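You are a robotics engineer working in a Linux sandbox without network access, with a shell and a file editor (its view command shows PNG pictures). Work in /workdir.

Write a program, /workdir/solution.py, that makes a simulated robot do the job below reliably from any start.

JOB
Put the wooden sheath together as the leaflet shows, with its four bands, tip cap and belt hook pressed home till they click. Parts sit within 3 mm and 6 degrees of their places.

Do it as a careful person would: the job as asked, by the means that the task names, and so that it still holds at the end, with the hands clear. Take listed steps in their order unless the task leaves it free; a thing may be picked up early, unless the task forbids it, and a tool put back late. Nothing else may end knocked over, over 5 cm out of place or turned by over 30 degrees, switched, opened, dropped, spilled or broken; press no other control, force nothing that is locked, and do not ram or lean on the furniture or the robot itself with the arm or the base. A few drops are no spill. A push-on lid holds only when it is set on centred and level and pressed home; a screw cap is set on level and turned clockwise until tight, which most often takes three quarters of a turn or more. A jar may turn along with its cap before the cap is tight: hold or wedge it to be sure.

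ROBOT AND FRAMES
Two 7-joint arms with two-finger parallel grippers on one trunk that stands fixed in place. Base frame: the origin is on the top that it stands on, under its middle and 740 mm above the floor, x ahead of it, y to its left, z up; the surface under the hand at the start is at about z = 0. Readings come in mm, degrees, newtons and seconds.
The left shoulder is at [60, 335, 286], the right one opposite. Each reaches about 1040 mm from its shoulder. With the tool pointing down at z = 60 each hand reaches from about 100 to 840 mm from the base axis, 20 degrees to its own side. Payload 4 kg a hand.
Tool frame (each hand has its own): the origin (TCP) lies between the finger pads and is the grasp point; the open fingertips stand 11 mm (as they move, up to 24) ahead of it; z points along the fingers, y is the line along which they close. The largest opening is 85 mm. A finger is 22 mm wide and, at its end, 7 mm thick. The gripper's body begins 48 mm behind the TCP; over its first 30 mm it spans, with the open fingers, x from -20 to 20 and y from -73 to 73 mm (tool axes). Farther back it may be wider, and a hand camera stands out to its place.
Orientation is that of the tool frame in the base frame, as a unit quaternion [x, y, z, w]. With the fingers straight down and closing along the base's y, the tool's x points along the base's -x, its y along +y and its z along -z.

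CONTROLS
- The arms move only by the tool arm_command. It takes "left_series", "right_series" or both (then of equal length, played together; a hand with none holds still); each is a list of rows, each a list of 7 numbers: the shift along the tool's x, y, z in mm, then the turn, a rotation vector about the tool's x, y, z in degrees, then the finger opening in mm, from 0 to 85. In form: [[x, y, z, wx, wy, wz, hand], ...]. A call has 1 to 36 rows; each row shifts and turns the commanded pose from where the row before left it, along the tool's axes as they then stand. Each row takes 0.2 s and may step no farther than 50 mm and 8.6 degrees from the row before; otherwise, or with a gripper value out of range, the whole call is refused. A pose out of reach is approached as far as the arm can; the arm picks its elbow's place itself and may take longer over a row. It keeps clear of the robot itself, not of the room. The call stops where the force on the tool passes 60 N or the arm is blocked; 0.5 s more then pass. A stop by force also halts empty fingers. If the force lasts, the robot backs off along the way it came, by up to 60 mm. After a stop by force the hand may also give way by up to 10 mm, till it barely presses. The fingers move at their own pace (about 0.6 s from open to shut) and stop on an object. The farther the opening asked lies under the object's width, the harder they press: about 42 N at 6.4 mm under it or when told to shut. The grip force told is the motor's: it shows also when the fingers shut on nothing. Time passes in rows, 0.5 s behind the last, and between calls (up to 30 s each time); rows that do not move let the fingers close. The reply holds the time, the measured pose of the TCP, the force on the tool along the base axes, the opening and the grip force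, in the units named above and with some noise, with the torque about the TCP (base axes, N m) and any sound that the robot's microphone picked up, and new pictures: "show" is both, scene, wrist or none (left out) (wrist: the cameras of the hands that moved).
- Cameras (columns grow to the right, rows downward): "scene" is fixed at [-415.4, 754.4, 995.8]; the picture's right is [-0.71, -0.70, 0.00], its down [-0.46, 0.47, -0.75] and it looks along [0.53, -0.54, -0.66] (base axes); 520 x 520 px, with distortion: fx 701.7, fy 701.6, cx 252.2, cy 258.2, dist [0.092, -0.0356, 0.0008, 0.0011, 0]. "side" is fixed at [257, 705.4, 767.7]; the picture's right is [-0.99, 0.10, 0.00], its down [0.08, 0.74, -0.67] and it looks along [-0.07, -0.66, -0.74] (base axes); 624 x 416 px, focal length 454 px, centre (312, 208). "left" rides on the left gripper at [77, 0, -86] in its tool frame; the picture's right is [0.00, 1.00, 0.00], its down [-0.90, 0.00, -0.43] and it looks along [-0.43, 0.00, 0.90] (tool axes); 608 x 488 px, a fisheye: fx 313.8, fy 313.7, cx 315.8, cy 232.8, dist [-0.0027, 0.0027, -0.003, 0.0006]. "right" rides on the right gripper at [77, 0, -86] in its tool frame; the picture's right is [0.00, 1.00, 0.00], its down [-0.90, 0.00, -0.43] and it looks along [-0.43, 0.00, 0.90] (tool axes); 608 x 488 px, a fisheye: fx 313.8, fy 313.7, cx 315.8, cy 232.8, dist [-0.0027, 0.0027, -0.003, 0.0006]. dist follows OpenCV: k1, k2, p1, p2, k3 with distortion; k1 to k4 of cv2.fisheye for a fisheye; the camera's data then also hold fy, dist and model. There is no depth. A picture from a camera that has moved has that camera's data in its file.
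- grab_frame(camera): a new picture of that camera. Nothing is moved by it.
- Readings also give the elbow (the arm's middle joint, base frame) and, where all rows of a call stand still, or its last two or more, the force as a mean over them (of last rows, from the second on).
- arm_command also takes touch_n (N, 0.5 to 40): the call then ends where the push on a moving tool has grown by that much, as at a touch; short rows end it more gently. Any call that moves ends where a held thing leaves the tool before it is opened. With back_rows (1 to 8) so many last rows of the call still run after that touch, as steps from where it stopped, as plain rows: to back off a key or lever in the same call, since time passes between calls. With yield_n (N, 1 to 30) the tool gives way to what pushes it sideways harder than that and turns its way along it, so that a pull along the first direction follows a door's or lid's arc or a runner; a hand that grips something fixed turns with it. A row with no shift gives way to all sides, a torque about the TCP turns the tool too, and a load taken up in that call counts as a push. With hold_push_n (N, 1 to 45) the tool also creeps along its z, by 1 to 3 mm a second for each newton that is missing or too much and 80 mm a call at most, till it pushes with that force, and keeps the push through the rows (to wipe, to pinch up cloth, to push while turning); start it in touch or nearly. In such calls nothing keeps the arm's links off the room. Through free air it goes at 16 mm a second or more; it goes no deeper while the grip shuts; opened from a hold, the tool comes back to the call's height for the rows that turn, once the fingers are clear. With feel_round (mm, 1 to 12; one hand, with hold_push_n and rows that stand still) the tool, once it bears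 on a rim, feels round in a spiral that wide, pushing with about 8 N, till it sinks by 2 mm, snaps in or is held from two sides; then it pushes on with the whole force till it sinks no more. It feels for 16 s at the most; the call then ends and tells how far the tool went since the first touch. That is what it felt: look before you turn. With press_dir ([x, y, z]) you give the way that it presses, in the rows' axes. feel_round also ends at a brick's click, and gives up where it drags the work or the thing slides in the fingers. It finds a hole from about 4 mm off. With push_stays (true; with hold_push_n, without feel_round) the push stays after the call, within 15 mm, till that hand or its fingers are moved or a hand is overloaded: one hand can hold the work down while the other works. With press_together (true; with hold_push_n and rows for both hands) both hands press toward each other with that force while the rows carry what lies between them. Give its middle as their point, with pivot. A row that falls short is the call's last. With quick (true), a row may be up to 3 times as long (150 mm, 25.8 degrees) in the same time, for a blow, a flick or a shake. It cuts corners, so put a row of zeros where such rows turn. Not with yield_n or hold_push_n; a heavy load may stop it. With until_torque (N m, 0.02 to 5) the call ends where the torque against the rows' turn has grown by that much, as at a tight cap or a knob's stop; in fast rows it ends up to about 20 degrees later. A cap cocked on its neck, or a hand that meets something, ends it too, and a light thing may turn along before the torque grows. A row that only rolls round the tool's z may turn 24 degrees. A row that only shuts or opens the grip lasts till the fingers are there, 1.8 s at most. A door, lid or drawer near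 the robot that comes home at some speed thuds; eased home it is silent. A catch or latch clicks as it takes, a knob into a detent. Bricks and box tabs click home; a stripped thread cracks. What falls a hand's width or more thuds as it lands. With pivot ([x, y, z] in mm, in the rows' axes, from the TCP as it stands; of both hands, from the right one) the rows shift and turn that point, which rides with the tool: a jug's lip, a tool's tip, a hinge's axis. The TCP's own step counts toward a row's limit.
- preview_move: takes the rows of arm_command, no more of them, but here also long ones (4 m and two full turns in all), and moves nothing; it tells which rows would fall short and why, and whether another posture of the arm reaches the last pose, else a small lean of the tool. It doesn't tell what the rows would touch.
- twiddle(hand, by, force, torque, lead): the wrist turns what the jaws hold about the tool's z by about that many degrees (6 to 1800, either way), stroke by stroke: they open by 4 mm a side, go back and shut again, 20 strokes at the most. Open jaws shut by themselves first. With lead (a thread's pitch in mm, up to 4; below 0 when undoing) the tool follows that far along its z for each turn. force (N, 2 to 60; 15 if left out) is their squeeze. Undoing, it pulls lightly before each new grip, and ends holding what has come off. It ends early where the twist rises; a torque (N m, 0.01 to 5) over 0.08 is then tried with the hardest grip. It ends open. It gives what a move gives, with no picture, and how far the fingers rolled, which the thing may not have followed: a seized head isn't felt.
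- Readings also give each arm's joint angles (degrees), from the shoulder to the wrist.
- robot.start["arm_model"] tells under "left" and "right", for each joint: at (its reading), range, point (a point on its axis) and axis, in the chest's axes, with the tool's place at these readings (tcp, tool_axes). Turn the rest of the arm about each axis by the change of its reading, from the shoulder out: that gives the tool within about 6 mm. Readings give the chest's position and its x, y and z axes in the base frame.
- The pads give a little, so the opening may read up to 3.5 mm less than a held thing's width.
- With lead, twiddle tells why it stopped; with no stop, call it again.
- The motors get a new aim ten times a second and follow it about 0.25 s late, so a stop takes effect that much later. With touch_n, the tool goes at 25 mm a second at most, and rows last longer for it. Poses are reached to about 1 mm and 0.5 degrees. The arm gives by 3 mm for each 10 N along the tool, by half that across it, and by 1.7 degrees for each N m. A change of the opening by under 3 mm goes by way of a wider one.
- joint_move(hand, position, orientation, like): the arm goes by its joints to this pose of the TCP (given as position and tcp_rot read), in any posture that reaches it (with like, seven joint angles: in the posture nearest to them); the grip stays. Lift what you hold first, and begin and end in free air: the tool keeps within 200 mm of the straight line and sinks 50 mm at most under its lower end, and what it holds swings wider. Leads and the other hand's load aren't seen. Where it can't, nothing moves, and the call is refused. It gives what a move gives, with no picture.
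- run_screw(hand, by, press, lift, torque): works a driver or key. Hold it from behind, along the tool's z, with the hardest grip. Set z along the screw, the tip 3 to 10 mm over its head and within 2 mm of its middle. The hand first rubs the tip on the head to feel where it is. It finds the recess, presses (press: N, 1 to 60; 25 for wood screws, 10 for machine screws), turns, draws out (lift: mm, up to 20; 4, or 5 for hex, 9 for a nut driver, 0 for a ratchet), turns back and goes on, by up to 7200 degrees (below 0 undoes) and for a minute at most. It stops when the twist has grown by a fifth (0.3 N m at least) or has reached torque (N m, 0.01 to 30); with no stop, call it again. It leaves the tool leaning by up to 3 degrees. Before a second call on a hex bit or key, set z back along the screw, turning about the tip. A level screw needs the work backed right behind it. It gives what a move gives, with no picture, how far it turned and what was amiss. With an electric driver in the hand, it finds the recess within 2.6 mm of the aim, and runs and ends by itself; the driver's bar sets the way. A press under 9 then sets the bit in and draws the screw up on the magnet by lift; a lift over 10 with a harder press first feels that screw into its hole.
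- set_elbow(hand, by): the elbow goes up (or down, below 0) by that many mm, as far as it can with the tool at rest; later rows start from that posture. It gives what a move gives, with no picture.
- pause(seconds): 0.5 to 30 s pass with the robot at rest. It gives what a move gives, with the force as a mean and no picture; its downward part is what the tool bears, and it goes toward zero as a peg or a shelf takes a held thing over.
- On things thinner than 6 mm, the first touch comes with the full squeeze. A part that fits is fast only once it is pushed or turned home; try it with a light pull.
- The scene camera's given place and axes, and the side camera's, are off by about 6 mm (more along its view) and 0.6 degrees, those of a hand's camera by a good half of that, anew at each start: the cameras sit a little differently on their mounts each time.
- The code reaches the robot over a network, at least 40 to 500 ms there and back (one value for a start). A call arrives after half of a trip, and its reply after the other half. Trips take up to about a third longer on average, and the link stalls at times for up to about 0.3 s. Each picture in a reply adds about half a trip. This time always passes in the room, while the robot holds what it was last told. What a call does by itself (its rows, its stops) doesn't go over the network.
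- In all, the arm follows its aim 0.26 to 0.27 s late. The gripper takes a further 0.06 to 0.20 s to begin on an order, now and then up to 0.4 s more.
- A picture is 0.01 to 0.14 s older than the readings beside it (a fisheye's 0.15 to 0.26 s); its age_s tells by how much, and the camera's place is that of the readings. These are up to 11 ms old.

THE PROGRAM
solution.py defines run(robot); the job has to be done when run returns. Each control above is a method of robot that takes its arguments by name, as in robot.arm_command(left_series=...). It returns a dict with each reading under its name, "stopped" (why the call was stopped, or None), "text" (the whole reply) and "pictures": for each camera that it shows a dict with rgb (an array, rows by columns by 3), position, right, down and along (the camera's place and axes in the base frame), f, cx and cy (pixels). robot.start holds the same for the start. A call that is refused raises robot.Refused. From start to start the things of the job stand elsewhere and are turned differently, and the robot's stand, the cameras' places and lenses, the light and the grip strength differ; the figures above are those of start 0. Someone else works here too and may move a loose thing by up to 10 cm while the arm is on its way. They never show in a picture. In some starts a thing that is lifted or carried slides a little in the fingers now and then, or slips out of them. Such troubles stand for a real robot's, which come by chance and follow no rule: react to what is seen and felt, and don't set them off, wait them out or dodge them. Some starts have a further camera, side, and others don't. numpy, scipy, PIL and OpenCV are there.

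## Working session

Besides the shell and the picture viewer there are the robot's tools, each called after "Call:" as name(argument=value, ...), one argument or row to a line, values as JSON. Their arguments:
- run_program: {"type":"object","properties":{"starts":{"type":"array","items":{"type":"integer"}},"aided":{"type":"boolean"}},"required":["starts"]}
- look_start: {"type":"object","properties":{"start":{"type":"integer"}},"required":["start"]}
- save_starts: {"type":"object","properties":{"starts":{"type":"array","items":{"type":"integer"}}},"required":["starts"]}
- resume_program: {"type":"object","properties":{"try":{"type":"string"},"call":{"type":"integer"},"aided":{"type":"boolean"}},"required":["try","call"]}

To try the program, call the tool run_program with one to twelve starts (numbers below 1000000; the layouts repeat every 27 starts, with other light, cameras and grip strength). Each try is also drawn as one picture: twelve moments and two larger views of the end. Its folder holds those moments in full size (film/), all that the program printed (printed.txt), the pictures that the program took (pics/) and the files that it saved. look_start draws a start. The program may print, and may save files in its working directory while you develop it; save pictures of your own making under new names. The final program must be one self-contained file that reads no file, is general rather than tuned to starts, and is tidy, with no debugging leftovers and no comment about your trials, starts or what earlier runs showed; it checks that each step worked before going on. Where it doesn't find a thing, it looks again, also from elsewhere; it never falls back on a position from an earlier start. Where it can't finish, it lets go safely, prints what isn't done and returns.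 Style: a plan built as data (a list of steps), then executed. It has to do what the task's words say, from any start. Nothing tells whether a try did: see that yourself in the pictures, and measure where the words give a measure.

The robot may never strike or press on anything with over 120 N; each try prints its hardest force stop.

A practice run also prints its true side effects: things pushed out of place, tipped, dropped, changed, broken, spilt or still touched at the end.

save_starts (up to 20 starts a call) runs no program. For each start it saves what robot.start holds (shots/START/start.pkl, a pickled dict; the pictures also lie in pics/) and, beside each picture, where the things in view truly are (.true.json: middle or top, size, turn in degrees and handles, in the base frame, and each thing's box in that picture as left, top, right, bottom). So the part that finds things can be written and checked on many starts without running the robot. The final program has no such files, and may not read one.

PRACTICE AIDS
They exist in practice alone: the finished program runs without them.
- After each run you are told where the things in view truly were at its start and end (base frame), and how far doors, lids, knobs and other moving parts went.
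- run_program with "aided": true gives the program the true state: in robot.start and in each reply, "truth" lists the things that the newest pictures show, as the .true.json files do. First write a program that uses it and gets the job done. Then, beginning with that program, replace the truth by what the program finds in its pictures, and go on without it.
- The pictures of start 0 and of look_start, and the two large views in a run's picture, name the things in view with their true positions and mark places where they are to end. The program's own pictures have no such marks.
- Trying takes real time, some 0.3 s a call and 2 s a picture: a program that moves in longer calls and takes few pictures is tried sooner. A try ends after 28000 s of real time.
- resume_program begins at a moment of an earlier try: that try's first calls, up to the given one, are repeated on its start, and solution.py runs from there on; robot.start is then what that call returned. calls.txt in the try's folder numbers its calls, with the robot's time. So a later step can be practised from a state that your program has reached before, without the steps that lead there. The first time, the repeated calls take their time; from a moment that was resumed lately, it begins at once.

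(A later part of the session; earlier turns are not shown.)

View /workdir/pics/a.png

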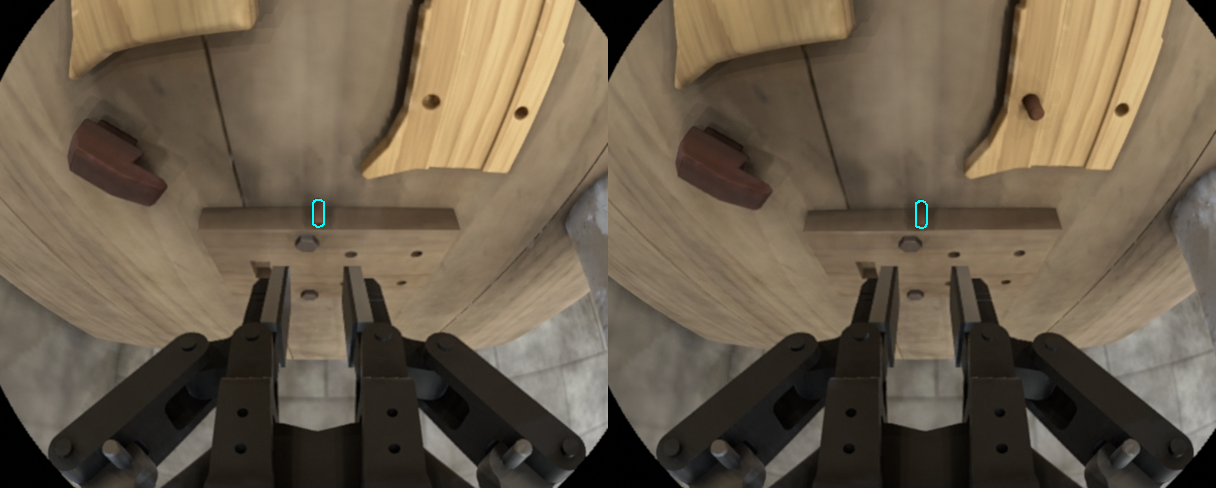

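```bash
cd /workdir && wc -l src/*.py && cat build.sh && cat src/00_head.py src/10_geometry.py src/20_shapes.py
```

```text
    23 src/00_head.py
   111 src/10_geometry.py
   170 src/20_shapes.py
   193 src/30_views.py
   174 src/40_finding.py
   316 src/50_arms.py
    73 src/55_holds.py
   105 src/60_bench.py
   199 src/65_survey.py
   213 src/70_handling.py
   129 src/75_joining.py
   248 src/80_banding.py
   122 src/90_plan.py
  2076 total
#!/bin/bash
# usage: build.sh [dev tail ...]
cd /workdir
python - "$@" <<'P'
import glob,sys
text='\n\n\n'.join(open(f).read().strip('\n') for f in sorted(glob.glob('src/*.py')))+'\n'
open('dev/lib.py','w').write(text)
open('solution.py','w').write(text+''.join('\n\n'+open(f).read() for f in sys.argv[1:]))
P
python -c "import solution" 
"""Put the banded sheath together: pegs, front, four bands, tip cap and belt hook.

Lengths are in mm, angles in degrees, forces in N; a pose is a 4 x 4 matrix in the base frame.
The file goes from the bottom up: geometry, the parts' shapes, seeing, the arms, the skills, the plan.
"""
import functools
import itertools
import re
from dataclasses import dataclass, field

import cv2
import numpy as np
from scipy.optimize import least_squares, linear_sum_assignment
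from scipy.spatial import ConvexHull, cKDTree
from scipy.spatial.transform import Rotation


class Trouble(Exception):
    """Something did not go as planned; the step is tried again from a new look."""


class NoWay(Trouble):
    """A hand has no free way to a pose; another pose may do."""
# ---------------------------------------------------------------- geometry

UP = np.array([0.0, 0.0, 1.0])
FINGERS_DOWN = np.diag([-1.0, 1.0, -1.0, 1.0])
WRIST_TO_TCP = 309.5
inverse = np.linalg.inv


def norm(v):
    return np.linalg.norm(v, axis=-1)


def unit(v):
    return v / np.maximum(norm(v), 1e-9)[..., None]


def dot(a, b):
    return (a * b).sum(-1)


def wrap(angle):
    return (angle + 180) % 360 - 180


def shift(x=0.0, y=0.0, z=0.0):
    pose = np.eye(4)
    pose[:3, 3] = x, y, z
    return pose


def turn(x=0.0, y=0.0, z=0.0):
    """The turn about the origin that has this rotation vector."""
    pose = np.eye(4)
    pose[:3, :3] = Rotation.from_rotvec([x, y, z], degrees=True).as_matrix()
    return pose


def from_six(six):
    return shift(*six[:3]) @ turn(*six[3:])


def to_six(pose):
    return np.r_[pose[:3, 3], Rotation.from_matrix(pose[:3, :3]).as_rotvec(degrees=True)]


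def placed(pose, points):
    """Points in the frame of a pose, or of each of a stack of poses, as seen from outside."""
    moved = np.asarray(points, float) @ np.swapaxes(pose[..., :3, :3], -1, -2)
    return moved + (pose[:3, 3] if pose.ndim == 2 else pose[..., None, :3, 3])


def heading(pose):
    return np.degrees(np.arctan2(pose[..., 1, 0], pose[..., 0, 0]))


def pointing(yaw, lean):
    """A tool pointing down. At yaw 0 its camera is on the -x side; a lean above 0 puts the camera underneath."""
    return turn(z=yaw) @ turn(y=-lean) @ FINGERS_DOWN


def wrist_of(tools):
    return tools[..., :3, 3] - WRIST_TO_TCP * tools[..., :3, 2]


def to_stance(tool):
    """A tool pose as numbers that blend well: the wrist's x and y, the TCP's z, then yaw, pitch and roll."""
    angles = Rotation.from_matrix((tool @ FINGERS_DOWN)[:3, :3]).as_euler("ZYX", degrees=True)
    return np.r_[wrist_of(tool)[:2], tool[2, 3], angles]


def from_stances(stances):
    tools = np.tile(np.eye(4), (len(stances), 1, 1))
    tools[:, :3, :3] = Rotation.from_euler("ZYX", stances[:, 3:], degrees=True).as_matrix() @ FINGERS_DOWN[:3, :3]
    tools[:, :3, 3] = stances[:, :3] + WRIST_TO_TCP * tools[:, :3, 2] * (1, 1, 0)
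    return tools


def blend(stances, step, swing):
    """Tool poses along the legs between stances, about step mm and at most swing degrees apart."""
    out = []
    for a, b in zip(stances, stances[1:]):
        length = 12 * norm(np.diff(from_stances(np.linspace(a, b, 13))[:, :3, 3], axis=0)).max()
        count = int(np.ceil(max(length / step, np.abs(b[3:] - a[3:]).sum() / swing, 1e-3)))
        out.append(np.linspace(a, b, count + 1)[1:])
    return from_stances(np.vstack(out))


def corners(low, high):
    return np.array(list(itertools.product(*zip(low, high))), float)


def box_skin(low, high, gap):
    """Points on the faces of a box, at most gap apart."""
    axes = [np.linspace(a, b, int(np.ceil((b - a) / gap)) + 1) for a, b in zip(low, high)]
    grid = np.stack(np.meshgrid(*axes), -1).reshape(-1, 3)
    return grid[(np.isclose(grid, low) | np.isclose(grid, high)).any(1)]


def thinned(points, gap):
    """The lowest point in each cell of a grid."""
    points = points[np.argsort(points[:, 2])]
    return points[np.unique((points / gap).round(), axis=0, return_index=True)[1]]


def circle(radius, count=12):
    angles = np.linspace(0, 2 * np.pi, count, endpoint=False)
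    return radius * np.stack([np.cos(angles), np.sin(angles)], 1)


def prism(outline, bottom, top):
    return np.array([(x, y, z) for x, y in outline for z in (bottom, top)], float)
# ---------------------------------------------------------------- the shapes of the things

class Shape:
    """A body made of convex pieces, with points along their edges.

    Pits are the rims of its holes and rests the ways it can lie. Twins are the turns that leave it fitting the same,
    looks those that leave it looking the same. If it has a face, that is what shows clear edges.
    """

    def __init__(self, name, colour, pieces, gap=2.0, pits=(), rests=(np.eye(4),), twins=(np.eye(4),), looks=None, face=None):
        self.name, self.colour, self.pieces, self.pits, self.twins, self.looks = name, colour, pieces, pits, twins, looks or twins
        self.points, self.face = np.vstack(pieces), face or self
        self.middle = (self.points.min(0) + self.points.max(0)) / 2
        self.rests = [shift(z=-placed(rest, self.points - self.middle)[:, 2].min()) @ rest @ shift(*-self.middle) for rest in rests]
        self.planes, self.rims, edges, walked = [], [], [], 0.0
        for hull in map(ConvexHull, pieces):
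            rows = []
            for face, k in itertools.product(range(len(hull.simplices)), range(3)):
                normals = hull.equations[[face, hull.neighbors[face, k]], :3]
                if face < hull.neighbors[face, k] and normals[0] @ normals[1] < 0.9999:
                    a, b = hull.points[np.delete(hull.simplices[face], k)]
                    rows += [(a + at * unit(b - a), unit(b - a), *normals) for at in np.arange(-walked % gap, norm(b - a), gap)]
                    walked += norm(b - a)
            self.planes.append(np.unique(hull.equations.round(6), axis=0))
            self.rims.append(np.vstack([hull.points] + [row[0] for row in rows[::3]]))
            edges += rows
        self.edges, self.skin = np.array(edges), thinned(np.vstack(self.rims), 4 * gap)

    def crossed(self, eye, ends, far=np.inf):
        """Which lines of sight pass through the body before they have gone far times the way to their ends."""
        hit = np.zeros(len(ends), bool)
        for planes in self.planes:
            rate = (ends - eye) @ planes[:, :3].T + 1e-12
            cut = -(planes[:, :3] @ eye + planes[:, 3]) / rate
            hit |= np.where(rate < 0, cut, 0).max(1) < np.where(rate > 0, cut, far).min(1, initial=far)
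        return hit

    def outline(self, eye):
        """Points of the outline seen from a place, and at each the way from the body's colour to the other one."""
        points, ways, one, two = self.edges.transpose(1, 0, 2)
        out = unit(np.cross(ways, points - eye))
        out *= np.sign(dot(out, one + two))[:, None]
        keep = dot(one, points - eye) * dot(two, points - eye) < 0
        keep[keep] = ~self.crossed(eye, points[keep] + 0.3 * out[keep])
        points, out = [points[keep]], [out[keep]]
        for rim in self.pits:
            across = unit(np.cross(np.roll(rim, -1, 0) - np.roll(rim, 1, 0), rim - eye))
            points.append(rim)
            out.append(across * np.sign(dot(across, rim.mean(0) - rim))[:, None])
        return np.vstack(points), np.vstack(out)


class Thing:
    """A shape that lies somewhere or rides on a carrier, which is a hand or another thing."""

    def __init__(self, shape, pose=None):
        self.shape, self.carrier = shape, None
        self.seat = pose            # its pose in the carrier's frame
        self.lost = pose is None
        self.clicked = False        # whether it has been heard to click home on its carrier
        self.home = False           # whether it is known to be home still
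        self.turnings = 0           # how often it was turned round because it did not fit

    @property
    def pose(self):
        return self.carrier.pose @ self.seat if self.carrier else self.seat

    @pose.setter
    def pose(self, pose):
        self.seat, self.lost = inverse(self.carrier.pose) @ pose if self.carrier else pose, False

    @property
    def middle(self):
        return placed(self.pose, self.shape.middle)

    def ride(self, carrier):
        pose, self.carrier = self.pose, carrier
        self.pose = pose

    def lose(self):
        """From now on only its last known place is kept, as a hint for the search."""
        self.ride(None)
        self.lost, self.clicked, self.home = True, False, False

    def moves_with(self, other):
        return other in (self, self.carrier) or (isinstance(self.carrier, Thing) and self.carrier.moves_with(other))

    def solids(self):
        return [placed(self.pose, piece) for piece in self.shape.pieces]


def round_pit(x, y, z, radius):
    return np.c_[circle(radius, 16), np.zeros(16)] + (x, y, z)


def square_pit(x, y, z, half_x, half_y):
    steps = np.linspace(-0.75, 0.75, 6)
    rim = [(t, -1) for t in steps] + [(1, t) for t in steps] + [(-t, 1) for t in steps] + [(-1, -t) for t in steps]
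    return np.c_[np.multiply(rim, (half_x, half_y)), np.zeros(len(rim))] + (x, y, z)


def rounded(half_width, half_height, radius):
    """The four corner arcs of a rectangle."""
    angles = np.radians(np.add.outer([0, 90, 180, 270], [0, 30, 60, 90]))
    centres = np.array([(1, 1), (-1, 1), (-1, -1), (1, -1)]) * (half_width - radius, half_height - radius)
    return centres[:, None] + radius * np.stack([np.cos(angles), np.sin(angles)], -1)


def along_x(outline, *xs):
    return np.array([(x, y, z) for y, z in np.reshape(outline, (-1, 2)) for x in xs], float)


def band_pieces(width, height, radius=4.6, wall=0.7, length=14.7):
    outer, inner = rounded(width / 2, height / 2, radius), rounded(width / 2 - wall, height / 2 - wall, radius - wall)
    bends = [np.vstack([outer[k], inner[k, [0, -1]]]) for k in range(4)]
    walls = [np.array([outer[k - 1, -1], inner[k - 1, -1], outer[k, 0], inner[k, 0]]) for k in range(4)]
    return [along_x(outline, -length / 2, length / 2) for outline in bends + walls]


# The sheath's frame: origin in the middle of the mouth's lower edge, x toward the tip, z up.
# Its sections, each by two ends: x, half width, the front's height, and how far along x the rounding goes.
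SECTIONS = np.array([[(0, 29.2, 17.6, 0.8), (70, 28.5, 18.4, 0)], [(70, 27.1, 17.3, 0), (135, 26.2, 16.6, 0)],
                     [(135, 24.8, 15.4, 0), (200, 23.7, 14.6, 0)], [(200, 22.2, 13.6, 0), (260, 21, 12.9, 0)],
                     [(260, 19.6, 11.9, 0), (315, 17.4, 11.1, 0)], [(315, 16.3, 10.1, 0), (335, 13.3, 8.4, -0.55)]])
# The spur's two pieces, by corners: x, y and the way that the rounding goes.
SPUR = [[(0, 20, 0.8, 0), (-7, 41.2, 0.65, -0.2), (-4, 43.7, 0.25, -0.6), (12, 34.2, 0, -1), (12, 20, 0, 0)],
        [(12, 20, 0, 0), (12, 34.2, 0, -1), (29, 28.7, 0, -1), (29, 20, 0, 0)]]
BACK_HEIGHT, SEEN_HEIGHT = 11.0, 10.0       # of the back's inner face: where it is touched, and where it is seen
HOLES = [(35, 20.5), (35, -20.5), (232, 14.8), (232, -14.8)]
SLOT_X, SLOT_Z = 35.2, 18.0


def wood_pieces(bottom, top, radius=0.0):
    """The sheath's outline as convex pieces with rounded upper edges; top(h) is the height where the front's is h."""
    outlines = [[(x, side * w, dx, -side, h) for x, w, h, dx in ends for side in (1, -1)] for ends in SECTIONS]
    pieces = []
    for outline in outlines + [[(*corner, 17.6) for corner in piece] for piece in SPUR]:
        pieces.append(np.array([point for x, y, dx, dy, h in outline for point in [(x, y, bottom)] + [
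            (x + a * radius * dx, y + a * radius * dy, top(h) - b * radius) for a, b in ((0, 1), (0.29, 0.29), (1, 0))]]))
    return pieces


def half_width(x):
    return np.interp(x, *SECTIONS.reshape(-1, 4).T[:2])


BACK = Shape("back", "wood", wood_pieces(0, lambda h: BACK_HEIGHT), face=Shape(
    "inner face", "wood", wood_pieces(SEEN_HEIGHT - 0.1, lambda h: SEEN_HEIGHT), pits=[round_pit(*hole, SEEN_HEIGHT, 3.4) for hole in HOLES]))
FRONT = Shape("front", "wood", wood_pieces(0, lambda h: h, 5), pits=[square_pit(SLOT_X, 0, SLOT_Z, 11.2, 5.5)])
SHEATH = Shape("sheath", "wood", wood_pieces(0, lambda h: h + BACK_HEIGHT, 5), pits=[square_pit(SLOT_X, 0, SLOT_Z + BACK_HEIGHT, 11.2, 5.5)])

HALF_TURNS = [np.eye(4), turn(x=180), turn(y=180), turn(z=180)]
PEG = Shape("peg", "dark", [np.vstack([prism(circle(2.85), -6.6, 6.6), prism(circle(1.7), -7.8, 7.8)])], 0.8,
            rests=[np.eye(4), turn(y=90)], twins=[flip @ turn(z=yaw) for flip in HALF_TURNS[:2] for yaw in range(0, 360, 15)])
BANDS = [Shape(f"band {k + 1}", "brass", band_pieces(*size), 1.5, rests=[np.eye(4), turn(y=90), turn(x=90)], looks=HALF_TURNS)
         for k, size in enumerate([(56.3, 31), (51.7, 29.2), (46.6, 27.6), (41.4, 25.4)])]
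CAP_SECTIONS = [(0, 16.6, 11.9), (2.5, 17.4, 11.8), (20, 17.3, 11.2), (27, 15.1, 10.4), (32, 10.3, 8.7), (34.3, 4.7, 4.4)]
CAP = Shape("tip cap", "brass", [np.vstack([along_x(rounded(w, h, min(4.4, 0.8 * h)), x) for x, w, h in CAP_SECTIONS])], 1.2,
            rests=[np.eye(4), turn(y=-90), turn(x=90)], looks=HALF_TURNS[:2])
# The hook from the side, with half its width: tenon, body and overhang. Its origin is where the tenon meets the body.
HOOK_PARTS = [([(-10.9, 0), (-10.9, -7.6), (-10, -8.6), (10, -8.6), (10.9, -7.6), (10.9, 0)], 4.5),
              ([(-16.5, 0), (16.1, 0), (13.5, 8.7), (9.6, 17.4), (-11.5, 16.2), (-16.8, 11.3)], 8.8),
              ([(13.5, 8.7), (29.7, 9.2), (33, 10.8), (30.1, 13.7), (9.6, 17.4)], 8.8)]
HOOK = Shape("belt hook", "dark", [prism(side, -half, half)[:, [0, 2, 1]] for side, half in HOOK_PARTS], 1.2,
             rests=[np.eye(4), turn(x=90), turn(x=-90), turn(x=180)])

PLATE = Shape("plate", "wood", [corners((-73, -44, 0), (73, 44, 16))] + [prism(circle(7, 6) + (12, y), 16, 22) for y in (-35, 35)], 4,
              pits=[round_pit(x, y, 16, 3.7) for x in (-53, -13) for y in (-20, 20)] + [square_pit(42, 0, 16, 5.5, 11.7)])
LEAFLET = Shape("leaflet", "paper", [along_x([(-96, 0), (-94, 0), (45, 265)], -210, 210)], 8)
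LEAFLET_SOLIDS = [corners((-220, -104 + 7.05 * i, 0), (220, 106, 13.25 * (i + 1))) for i in range(20)]
```

```bash
cd /workdir && cat src/30_views.py src/40_finding.py
```

```text
# ---------------------------------------------------------------- pictures

def values_at(image, pixels):
    return cv2.remap(image, pixels.astype(np.float32), None, cv2.INTER_LINEAR, borderMode=cv2.BORDER_REPLICATE)


def ramp(value, zero, one):
    return np.clip((value - zero) / (one - zero), 0, 1)


def grown(image, by):
    return cv2.dilate(image, np.ones((2 * by + 1,) * 2, np.uint8))


def closed(image, by):
    """An image with its dark gaps filled."""
    return cv2.morphologyEx(image, cv2.MORPH_CLOSE, np.ones((2 * by + 1,) * 2, np.uint8))


def glint(red, yellow, light):
    """The white highlights on brass."""
    return ramp(red, -0.04, -0.16) * ramp(light, 0.05, 0.25) * grown(ramp(yellow, 0.25, 0.4), 12)


# From a picture's tones: how surely a pixel has a colour, and an image that falls by about 1 where that colour ends.
SHARES = {
    "paper": lambda red, yellow, light: closed(ramp(red, -0.05, -0.11) * ramp(light, -0.1, 0.15) * ramp(yellow, 0.03, 0), 12),
    "wood": lambda red, yellow, light: ramp(yellow + 0.3 * light, 0.08, 0.17) * ramp(yellow, 0.42, 0.3),
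    "brass": lambda red, yellow, light: np.minimum(ramp(yellow, 0.2, 0.38) + glint(red, yellow, light), 1),
    "dark": lambda red, yellow, light: ramp(red - 0.1 * light, 0.11, 0.23) * ramp(yellow, 0.36, 0.26) * ramp(light, 0.1, -0.1),
    "pit": lambda red, yellow, light: ramp(closed(light, 8) - light, 0.15, 0.5),
}
SHADES = {
    "paper": lambda red, yellow, light: light - 3 * red,
    "wood": lambda red, yellow, light: 0.8 * np.exp(light) + 2 * np.minimum(yellow, 0.15),
    "brass": lambda red, yellow, light: np.minimum(np.maximum(1.8 * yellow, 0) + 0.9 * glint(red, yellow, light), 1),
    "dark": lambda red, yellow, light: 1.5 * np.minimum(red, 0.3) - np.exp(light),
}


class View:
    """A picture and the camera that took it."""

    def __init__(self, picture, hand=None):
        self.rgb, self.hand, self.images = picture["rgb"], hand, {}
        self.focal = np.array([picture["f"], picture.get("fy", picture["f"])])
        self.centre = np.array([picture["cx"], picture["cy"]])
        self.fisheye = picture.get("model") == "fisheye"
        self.bends = np.array(picture.get("dist", [0.0]))[:4 if self.fisheye else 2]
        u, _, vt = np.linalg.svd(np.stack([picture["right"], picture["down"], picture["along"]], 1))
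        self.told = shift(*picture["position"])
        self.told[:3, :3] = u @ vt
        if hand:
            self.tool, self.opening = hand.tool, hand.width

    @property
    def pose(self):
        return self.tool @ self.hand.mount if self.hand else self.told

    @property
    def eye(self):
        return self.pose[:3, 3]

    def stretch(self, t):
        return 1 + t * t * np.polyval(self.bends[::-1], t * t)

    def pixels(self, points):
        pose = self.pose
        local = (points - pose[:3, 3]) @ pose[:3, :3]
        off = np.maximum(norm(local[..., :2]), 1e-9)
        t = np.arctan2(off, local[..., 2])
        t = np.minimum(t, 1.6) if self.fisheye else np.tan(np.minimum(t, 0.9))
        return local[..., :2] * (t * self.stretch(t) / off)[..., None] * self.focal + self.centre

    def rays(self, pixels):
        flat = (pixels - self.centre) / self.focal
        t = size = np.maximum(norm(flat), 1e-9)
        for _ in range(4):
            t = size / self.stretch(t)
        t = t if self.fisheye else np.arctan(t)
        return np.concatenate([flat * (np.sin(t) / size)[..., None], np.cos(t)[..., None]], -1) @ self.pose[:3, :3].T

    def on_plane(self, pixels, z):
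        rays = self.rays(pixels)
        return self.eye + rays * ((z - self.eye[2]) / np.minimum(rays[..., 2], -1e-3))[..., None]

    def shows(self, points):
        """Whether points are in the picture and not behind the hand's own fingers."""
        pixels = self.pixels(points)
        seen = ((pixels > 3) & (pixels < np.array(self.rgb.shape[1::-1]) - 4)).all(-1)
        if self.hand:
            seen &= norm((pixels - self.centre) / self.focal) < 0.97
            to_tool = inverse(self.tool)
            boxes = np.array(finger_boxes(self.opening) + body_boxes(self.opening)[:1])
            eye, ends = placed(to_tool, self.eye), placed(to_tool, points[seen])
            cuts = (boxes - eye) / (ends - eye + 1e-9)[:, None, None]
            enter, leave = cuts.min(2).max(-1), cuts.max(2).min(-1)
            seen[seen] = ~((enter < leave) & (enter > 0) & (enter < 0.995)).any(1)
        return seen

    def sample(self, image, points):
        """The values of an image of this view at a table of points."""
        return values_at(image, self.pixels(points))

    def tones(self):
        """How much redder, yellower and brighter than the table each pixel is, as logarithms."""
        red, green, blue = np.log(cv2.GaussianBlur(self.rgb.astype(np.float32), (0, 0), 0.7) + 8).transpose(2, 0, 1)
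        tones = np.dstack([red - green, green - blue, green])
        spots = table_grid(self.eye if self.hand else (300, 0), 400, 16)
        found = self.sample(tones, spots)[self.shows(spots)]
        warm = found[(found[:, 0] > np.percentile(found[:, 0], 80) - 0.08) & (found[:, 2] > 3.8)]
        return (tones - np.median(warm, 0)).transpose(2, 0, 1)

    def share(self, colour):
        if ("share", colour) not in self.images:
            self.images["share", colour] = SHARES[colour](*self.tones).astype(np.float32)
        return self.images["share", colour]

    def shade(self, colour):
        if ("shade", colour) not in self.images:
            self.images["shade", colour] = SHADES[colour](*self.tones).astype(np.float32)
        return self.images["shade", colour]

    def cover(self, things):
        """A mask of the pixels that some things take up."""
        mask = np.zeros(self.rgb.shape[:2], np.uint8)
        for thing in things:
            for rim in thing.shape.rims:
                cv2.fillConvexPoly(mask, cv2.convexHull((8 * self.pixels(placed(thing.pose, rim))).round().astype(np.int32)), 1, shift=3)
        return mask

    def trust(self, points):
        """More for what is near and below the camera."""
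        return (300 / norm(points - self.eye)) ** 2 * np.maximum(unit(self.eye - points)[..., 2], 0.3)


def table_grid(middle, half, cell, z=0.0):
    steps = np.arange(-half, half + cell / 2, cell)
    return np.stack(np.meshgrid(middle[0] + steps, middle[1] + steps, [z], indexing="ij"), -1)[:, :, 0]


def match_grain(views, middle, reach):
    """Pairs of pixels that show the same spot of the table's grain, each with a weight for either direction."""
    cell, half = 0.75, 22
    grid, maps, pairs = table_grid(middle, 190, cell), [], []
    for view in views:
        grain = view.sample(cv2.GaussianBlur(np.log(view.rgb.sum(2, dtype=np.float32) + 10), (0, 0), 0.7), grid)
        coarse = grid[::4, ::4]
        usable = view.shows(coarse) & (norm(coarse - view.eye) ** 2 / view.eye[2] < 450)
        usable = cv2.erode(usable.astype(np.uint8), np.ones((13, 13), np.uint8))
        maps.append((grain - cv2.GaussianBlur(grain, (0, 0), 5), usable))
    spots = range(half + reach, len(grid) - half - reach, 28)
    for (i, j), x, y in itertools.product(itertools.combinations(range(len(views)), 2), spots, spots):
        patch = maps[i][0][x - half:x + half + 1, y - half:y + half + 1]
        if not (maps[i][1][x // 4, y // 4] and maps[j][1][x // 4, y // 4]) or patch.std() > 0.05:
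            continue
        wide = half + reach
        fit = cv2.matchTemplate(maps[j][0][x - wide:x + wide + 1, y - wide:y + wide + 1], patch, cv2.TM_CCOEFF_NORMED)
        a, b = np.unravel_index(fit.argmax(), fit.shape)
        if fit[a, b] < 0.55 or min(a, b) == 0 or max(a, b) == 2 * reach:
            continue
        q = fit[a - 1:a + 2, b - 1:b + 2]
        cross = (q[2, 2] + q[0, 0] - q[0, 2] - q[2, 0]) / 4
        peak = -np.array([[q[2, 1] + q[0, 1] - 2 * q[1, 1], cross], [cross, q[1, 2] + q[1, 0] - 2 * q[1, 1]]])
        sharpness, axes = np.linalg.eigh(peak)
        if sharpness[0] > 0.002:
            off = np.array([a, b]) - reach + np.linalg.solve(peak, [q[2, 1] - q[0, 1], q[1, 2] - q[1, 0]]) / 2
            pairs.append((i, j, grid[x, y], grid[x, y] + np.r_[off * cell, 0], (axes * np.sqrt(10 * sharpness)).T))
    return pairs


def calibrate(hand, views, middle):
    """Find how a hand's camera sits from views of one spot of the table; gives the number of good matches."""
    good = 0
    for reach in (15, 6):
        pairs = match_grain(views, middle, reach)
        if len(pairs) < 20:
            break
        first, second, *spots, weights = map(np.array, zip(*pairs))
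        which, spots, mount = np.r_[first, second], np.vstack(spots), hand.mount
        pixels = [view.pixels(spots[which == k]) for k, view in enumerate(views)]

        def misfit(trial):
            hand.mount = mount @ from_six(trial)
            for k, view in enumerate(views):
                spots[which == k] = view.on_plane(pixels[k], 0.0)
            apart = np.einsum("nij,nj->ni", weights, spots[:len(pairs), :2] - spots[len(pairs):, :2])
            return np.r_[apart.ravel(), trial * (0.03, 0.03, 0.03, 0.2, 0.2, 0.2)]

        errors = misfit(least_squares(misfit, np.zeros(6), loss="cauchy", f_scale=0.2, x_scale=[1, 1, 1, 0.3, 0.3, 0.3]).x)
        good = int((norm(errors[:-6].reshape(-1, 2)) < 0.3).sum())
    return good
# ---------------------------------------------------------------- finding shapes in pictures

TABLE_MIDDLE = (450, 0)
FLAT = (30, 30, 0.01, 0.001, 0.001, 15)     # how far a thing that lies on something may be from a guess


def find_edges(view, colour, points, out, reach):
    """Near each point, the pixel where the colour ends; with the way across the edge and the edge's strength."""
    pixels = view.pixels(points)
    along = unit(view.pixels(points + 0.1 * np.cross(out, unit(points - view.eye))) - pixels)
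    across = along[:, ::-1] * (1, -1)
    across *= np.sign(dot(across, view.pixels(points + 0.1 * out) - pixels))[:, None]
    steps = np.arange(-reach - 1, reach + 1.1, 0.5)
    lines = pixels[:, None] + across[:, None] * steps[:, None]
    profiles = sum(values_at(view.shade(colour), lines + k * along[:, None]) for k in (-1, 0, 1)) / 3
    drops, steps = profiles[:, :-4] - profiles[:, 4:], steps[2:-2]
    peak = np.clip((drops * np.exp(-0.5 * (steps / reach) ** 2)).argmax(1), 1, len(steps) - 2)
    before, top, after = (drops[np.arange(len(peak)), peak + k] for k in (-1, 0, 1))
    at = steps[peak] + np.clip(0.25 * (before - after) / np.minimum(before - 2 * top + after, -1e-6), -0.5, 0.5)
    return pixels + across * at[:, None], across, np.maximum(top, 0)


def visible_outline(view, shape, pose, others=()):
    """The part of a shape's outline that a view shows free of the others, in the shape's frame."""
    points, out = shape.face.outline(placed(inverse(pose), view.eye))
    seen = view.shows(placed(pose, points))
    for other in others:
        into = inverse(other.pose)
        far = np.inf if other.shape.colour == shape.colour else 1.0
        seen &= ~other.shape.crossed(placed(into, view.eye), placed(into @ pose, points + 0.5 * out), far)
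    return points[seen], out[seen]


def fit(shape, pose, views, freedom=FLAT, reaches=(8, 5, 3, 2), others=(), axes=np.eye(4)):
    """Lay a shape's outline on the edges in some views. Gives the pose and the share of the outline that is on an edge.

    The freedom tells how far the pose may change along and about the given axes.
    """
    frame = shift(*placed(pose, shape.middle))
    frame[:3, :3] = axes[:3, :3]
    local, six, stiffness = inverse(frame) @ pose, np.zeros(6), 1 / np.square(freedom)
    for reach in reaches:
        pose, found = frame @ from_six(six) @ local, []
        for view in views:
            points, out = visible_outline(view, shape, pose, others)
            if len(points):
                found.append((view, points, *find_edges(view, shape.colour, placed(pose, points), out @ pose[:3, :3].T, reach)))
        if not found:
            return pose, 0.0

        def misfit(trial):
            moved = frame @ from_six(trial) @ local
            return np.concatenate([dot(view.pixels(placed(moved, points)) - edge, across) for view, points, edge, across, _ in found])

        strength = ramp(np.concatenate([entry[-1] for entry in found]), 0.03, 0.25)
        for _ in range(3):
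            errors = misfit(six)
            slopes = np.array([(misfit(six + step) - errors) * 1e3 for step in np.eye(6) * 1e-3])
            weighted = slopes * strength / (1 + (errors / (0.2 * reach)) ** 2)
            six = six - np.linalg.solve(weighted @ slopes.T + np.diag(stiffness), weighted @ errors + stiffness * six)
    return frame @ from_six(six) @ local, float(np.mean(strength * ramp(np.abs(misfit(six)), 1.5, 0.5)))


def search(views, colour, inside, outside, yaws, cell, others=(), count=1, unseen=0.5):
    """Poses on the table at which the inside points have a colour that the outside points lack.

    Gives so many for each yaw, with their scores, the best first. What no view shows has the share unseen of the colour.
    """
    points = np.vstack([inside, outside])
    signs = np.r_[np.full(len(inside), 1 / len(inside)), np.full(len(outside), -1 / len(outside))]
    maps, found, covers = {}, [], [grown(view.cover(others), 2) for view in views]
    for z in np.unique(points[:, 2]):
        grid, votes, weights = table_grid(TABLE_MIDDLE, 660, cell, z), 0, 0.1
        for view, cover in zip(views, covers):
            pixels = view.pixels(grid)
            weight = cv2.resize(view.shows(grid[1::3, 1::3]) * view.trust(grid[1::3, 1::3]), grid.shape[:2]) * (1 - values_at(cover, pixels))
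            votes, weights = votes + weight * (values_at(view.share(colour), pixels) - unseen), weights + weight
        maps[z] = (votes / weights).astype(np.float32)
    radius = int(norm(points[:, :2]).max() / cell) + 1
    for yaw in yaws:
        cells, score = (placed(turn(z=yaw), points)[:, :2] / cell).round().astype(int) + radius, 0
        for z, votes in maps.items():
            kernel = np.zeros((2 * radius + 1,) * 2, np.float32)
            np.add.at(kernel, tuple(cells[points[:, 2] == z].T), signs[points[:, 2] == z])
            score = score + cv2.filter2D(votes, -1, kernel, borderType=cv2.BORDER_CONSTANT)
        for _ in range(count):
            _, best, _, spot = cv2.minMaxLoc(score)
            found.append((best, shift(*grid[spot[::-1]][:2]) @ turn(z=yaw)))
            cv2.circle(score, spot, radius, -1, -1)
    return sorted(found, key=lambda entry: -entry[0])


def find_spots(views, colour, z, radius, others):
    """Places where a patch of a colour, of about this radius and at this height, may be; the clearest first."""
    inside = prism(np.vstack([circle(0.75 * radius, 12), circle(0.35 * radius, 6)]), z, z)
    found = search(views, colour, inside, prism(circle(2 * radius + 4, 16), z, z), [0], min(radius / 2, 4), others, 30, 0.0)
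    return [placed(pose, (0, 0, z)) for score, pose in found if score > 0.12 and pose[0, 3] > -45 and abs(pose[1, 3]) < 615]


def find_leaflet(views):
    """The pose of the leaflet, which faces the middle of the table; None if it is not made out."""
    def face(xs, rises):
        return np.array([(x, 141 * rise - 96, max(265 * rise, 0)) for x in xs for rise in rises])

    across, rises = np.linspace(-200, 200, 21), (0.03, 0.2, 0.4, 0.6, 0.8, 0.97)
    outside = np.vstack([face((-250, -228, 228, 250), rises), face(across[::2], (-0.1, 1.08))])
    found = search(views, "paper", face(across, rises), outside, np.arange(-180, 180, 6), 10)
    facing = [pose for _, pose in found if placed(inverse(pose), (300, 0, 0))[1] < 0]
    fits = [fit(LEAFLET, pose, views, reaches=(20, 12, 8, 5)) for pose in facing[:4]]
    pose, support = max(fits, key=lambda entry: entry[1], default=(None, 0))
    return pose if support > 0.15 else None


def find_half(views, others, z):
    """The pose of the likeliest half of the sheath, about z high, apart from the others; or None."""
    xs = np.arange(5.0, 335, 10)
    widths = np.interp(xs, (0, 335), (29.5, 15))
    inside = np.array([(x, side * w, z) for x, w in zip(xs, widths - 5) for side in (-1, 0, 1)])
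    outside = np.array([(x, side * w, z) for x, w in zip(xs[2:], widths[2:] + 7) for side in (-1, 1)]
                       + [(x, y, z) for x in (-16, -9, 343, 350) for y in (-12, -4, 4, 12)])
    score, pose = search(views, "wood", inside, outside, np.arange(-180, 180, 4), 4, others)[0]
    return pose if score > 0.4 else None


def pits_seen(view, shape, pose):
    """How dark a view is where a shape has its holes."""
    middles = placed(pose, [rim.mean(0) for rim in shape.face.pits])
    return float(view.sample(view.share("pit"), middles[None]).mean())


def find_plate(views, others):
    """The pose of the plate, which has the table's colour and is known by its holes; None if it is not made out."""
    holes = np.array([rim.mean(0) for rim in PLATE.pits] + [(42, -7, 16), (42, 7, 16)]).round(1)
    around = (holes[:5, None] + np.c_[circle(15, 6), np.zeros(6)]).reshape(-1, 3)
    score, pose = search(views, "pit", holes, around, np.arange(-180, 180, 3), 2.5, others)[0]
    return fit(PLATE, pose, views, reaches=(4, 3, 2), others=others)[0] if score > 0.25 else None


def stencil(view, shape, pose):
    """Weights that are positive on a shape's image and negative on a seam round it, and their corner in the picture."""
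    body = view.cover([Thing(shape, pose)])
    wider = grown(body, 4)
    x, y, width, height = cv2.boundingRect(wider)
    body, seam = (mask[y:y + height, x:x + width].astype(np.float32) for mask in (body, wider - body))
    return body / max(body.sum(), 1) - seam / max(seam.sum(), 1), x, y


def likeness(view, shape, pose, reach=0):
    """How well a shape at a pose matches the colours in a view; within reach pixels, the pose is moved to the best match."""
    weights, x, y = stencil(view, shape, pose)
    if not weights.size:
        return 0.0, pose
    share = np.pad(view.share(shape.colour), reach)[y:y + weights.shape[0] + 2 * reach, x:x + weights.shape[1] + 2 * reach]
    _, score, _, spot = cv2.minMaxLoc(cv2.matchTemplate(share, weights, cv2.TM_CCORR))
    middle = placed(pose, shape.middle)
    return score, shift(*view.on_plane(view.pixels(middle) + spot - reach, middle[2]) - middle) @ pose


def recognise(views, shape, near, floor, others, radius=15.0):
    """How a shape best lies near a point, going by the first view and checked in the rest: a score and the pose."""
    view, guesses = views[0], []
    reach = int(radius * view.focal[0] / norm(near - view.eye))
    for rest in shape.rests:
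        spot = view.on_plane(view.pixels(near), floor + placed(rest, shape.middle)[2])
        poses = [shift(*spot[:2], floor) @ turn(z=yaw) @ rest for yaw in range(0, 360 if len(shape.looks) < 4 else 180, 15)]
        guesses += sorted((likeness(view, shape, pose, reach) for pose in poses), key=lambda entry: -entry[0])[:2]
    best, results = max(score for score, _ in guesses), []
    for score, pose in guesses:
        if score > best - 0.2:
            pose, support = fit(shape, pose, [view], reaches=(5, 3, 2), others=others)
            seeing = [v for v in views if v.shows(placed(pose, shape.middle[None]))[0]] or [view]
            match = np.average([likeness(v, shape, pose, 1)[0] for v in seeing], weights=[v.trust(near) ** 0.5 for v in seeing])
            results.append(((match + support) / 2, pose))
    return max(results, key=lambda entry: entry[0])
```

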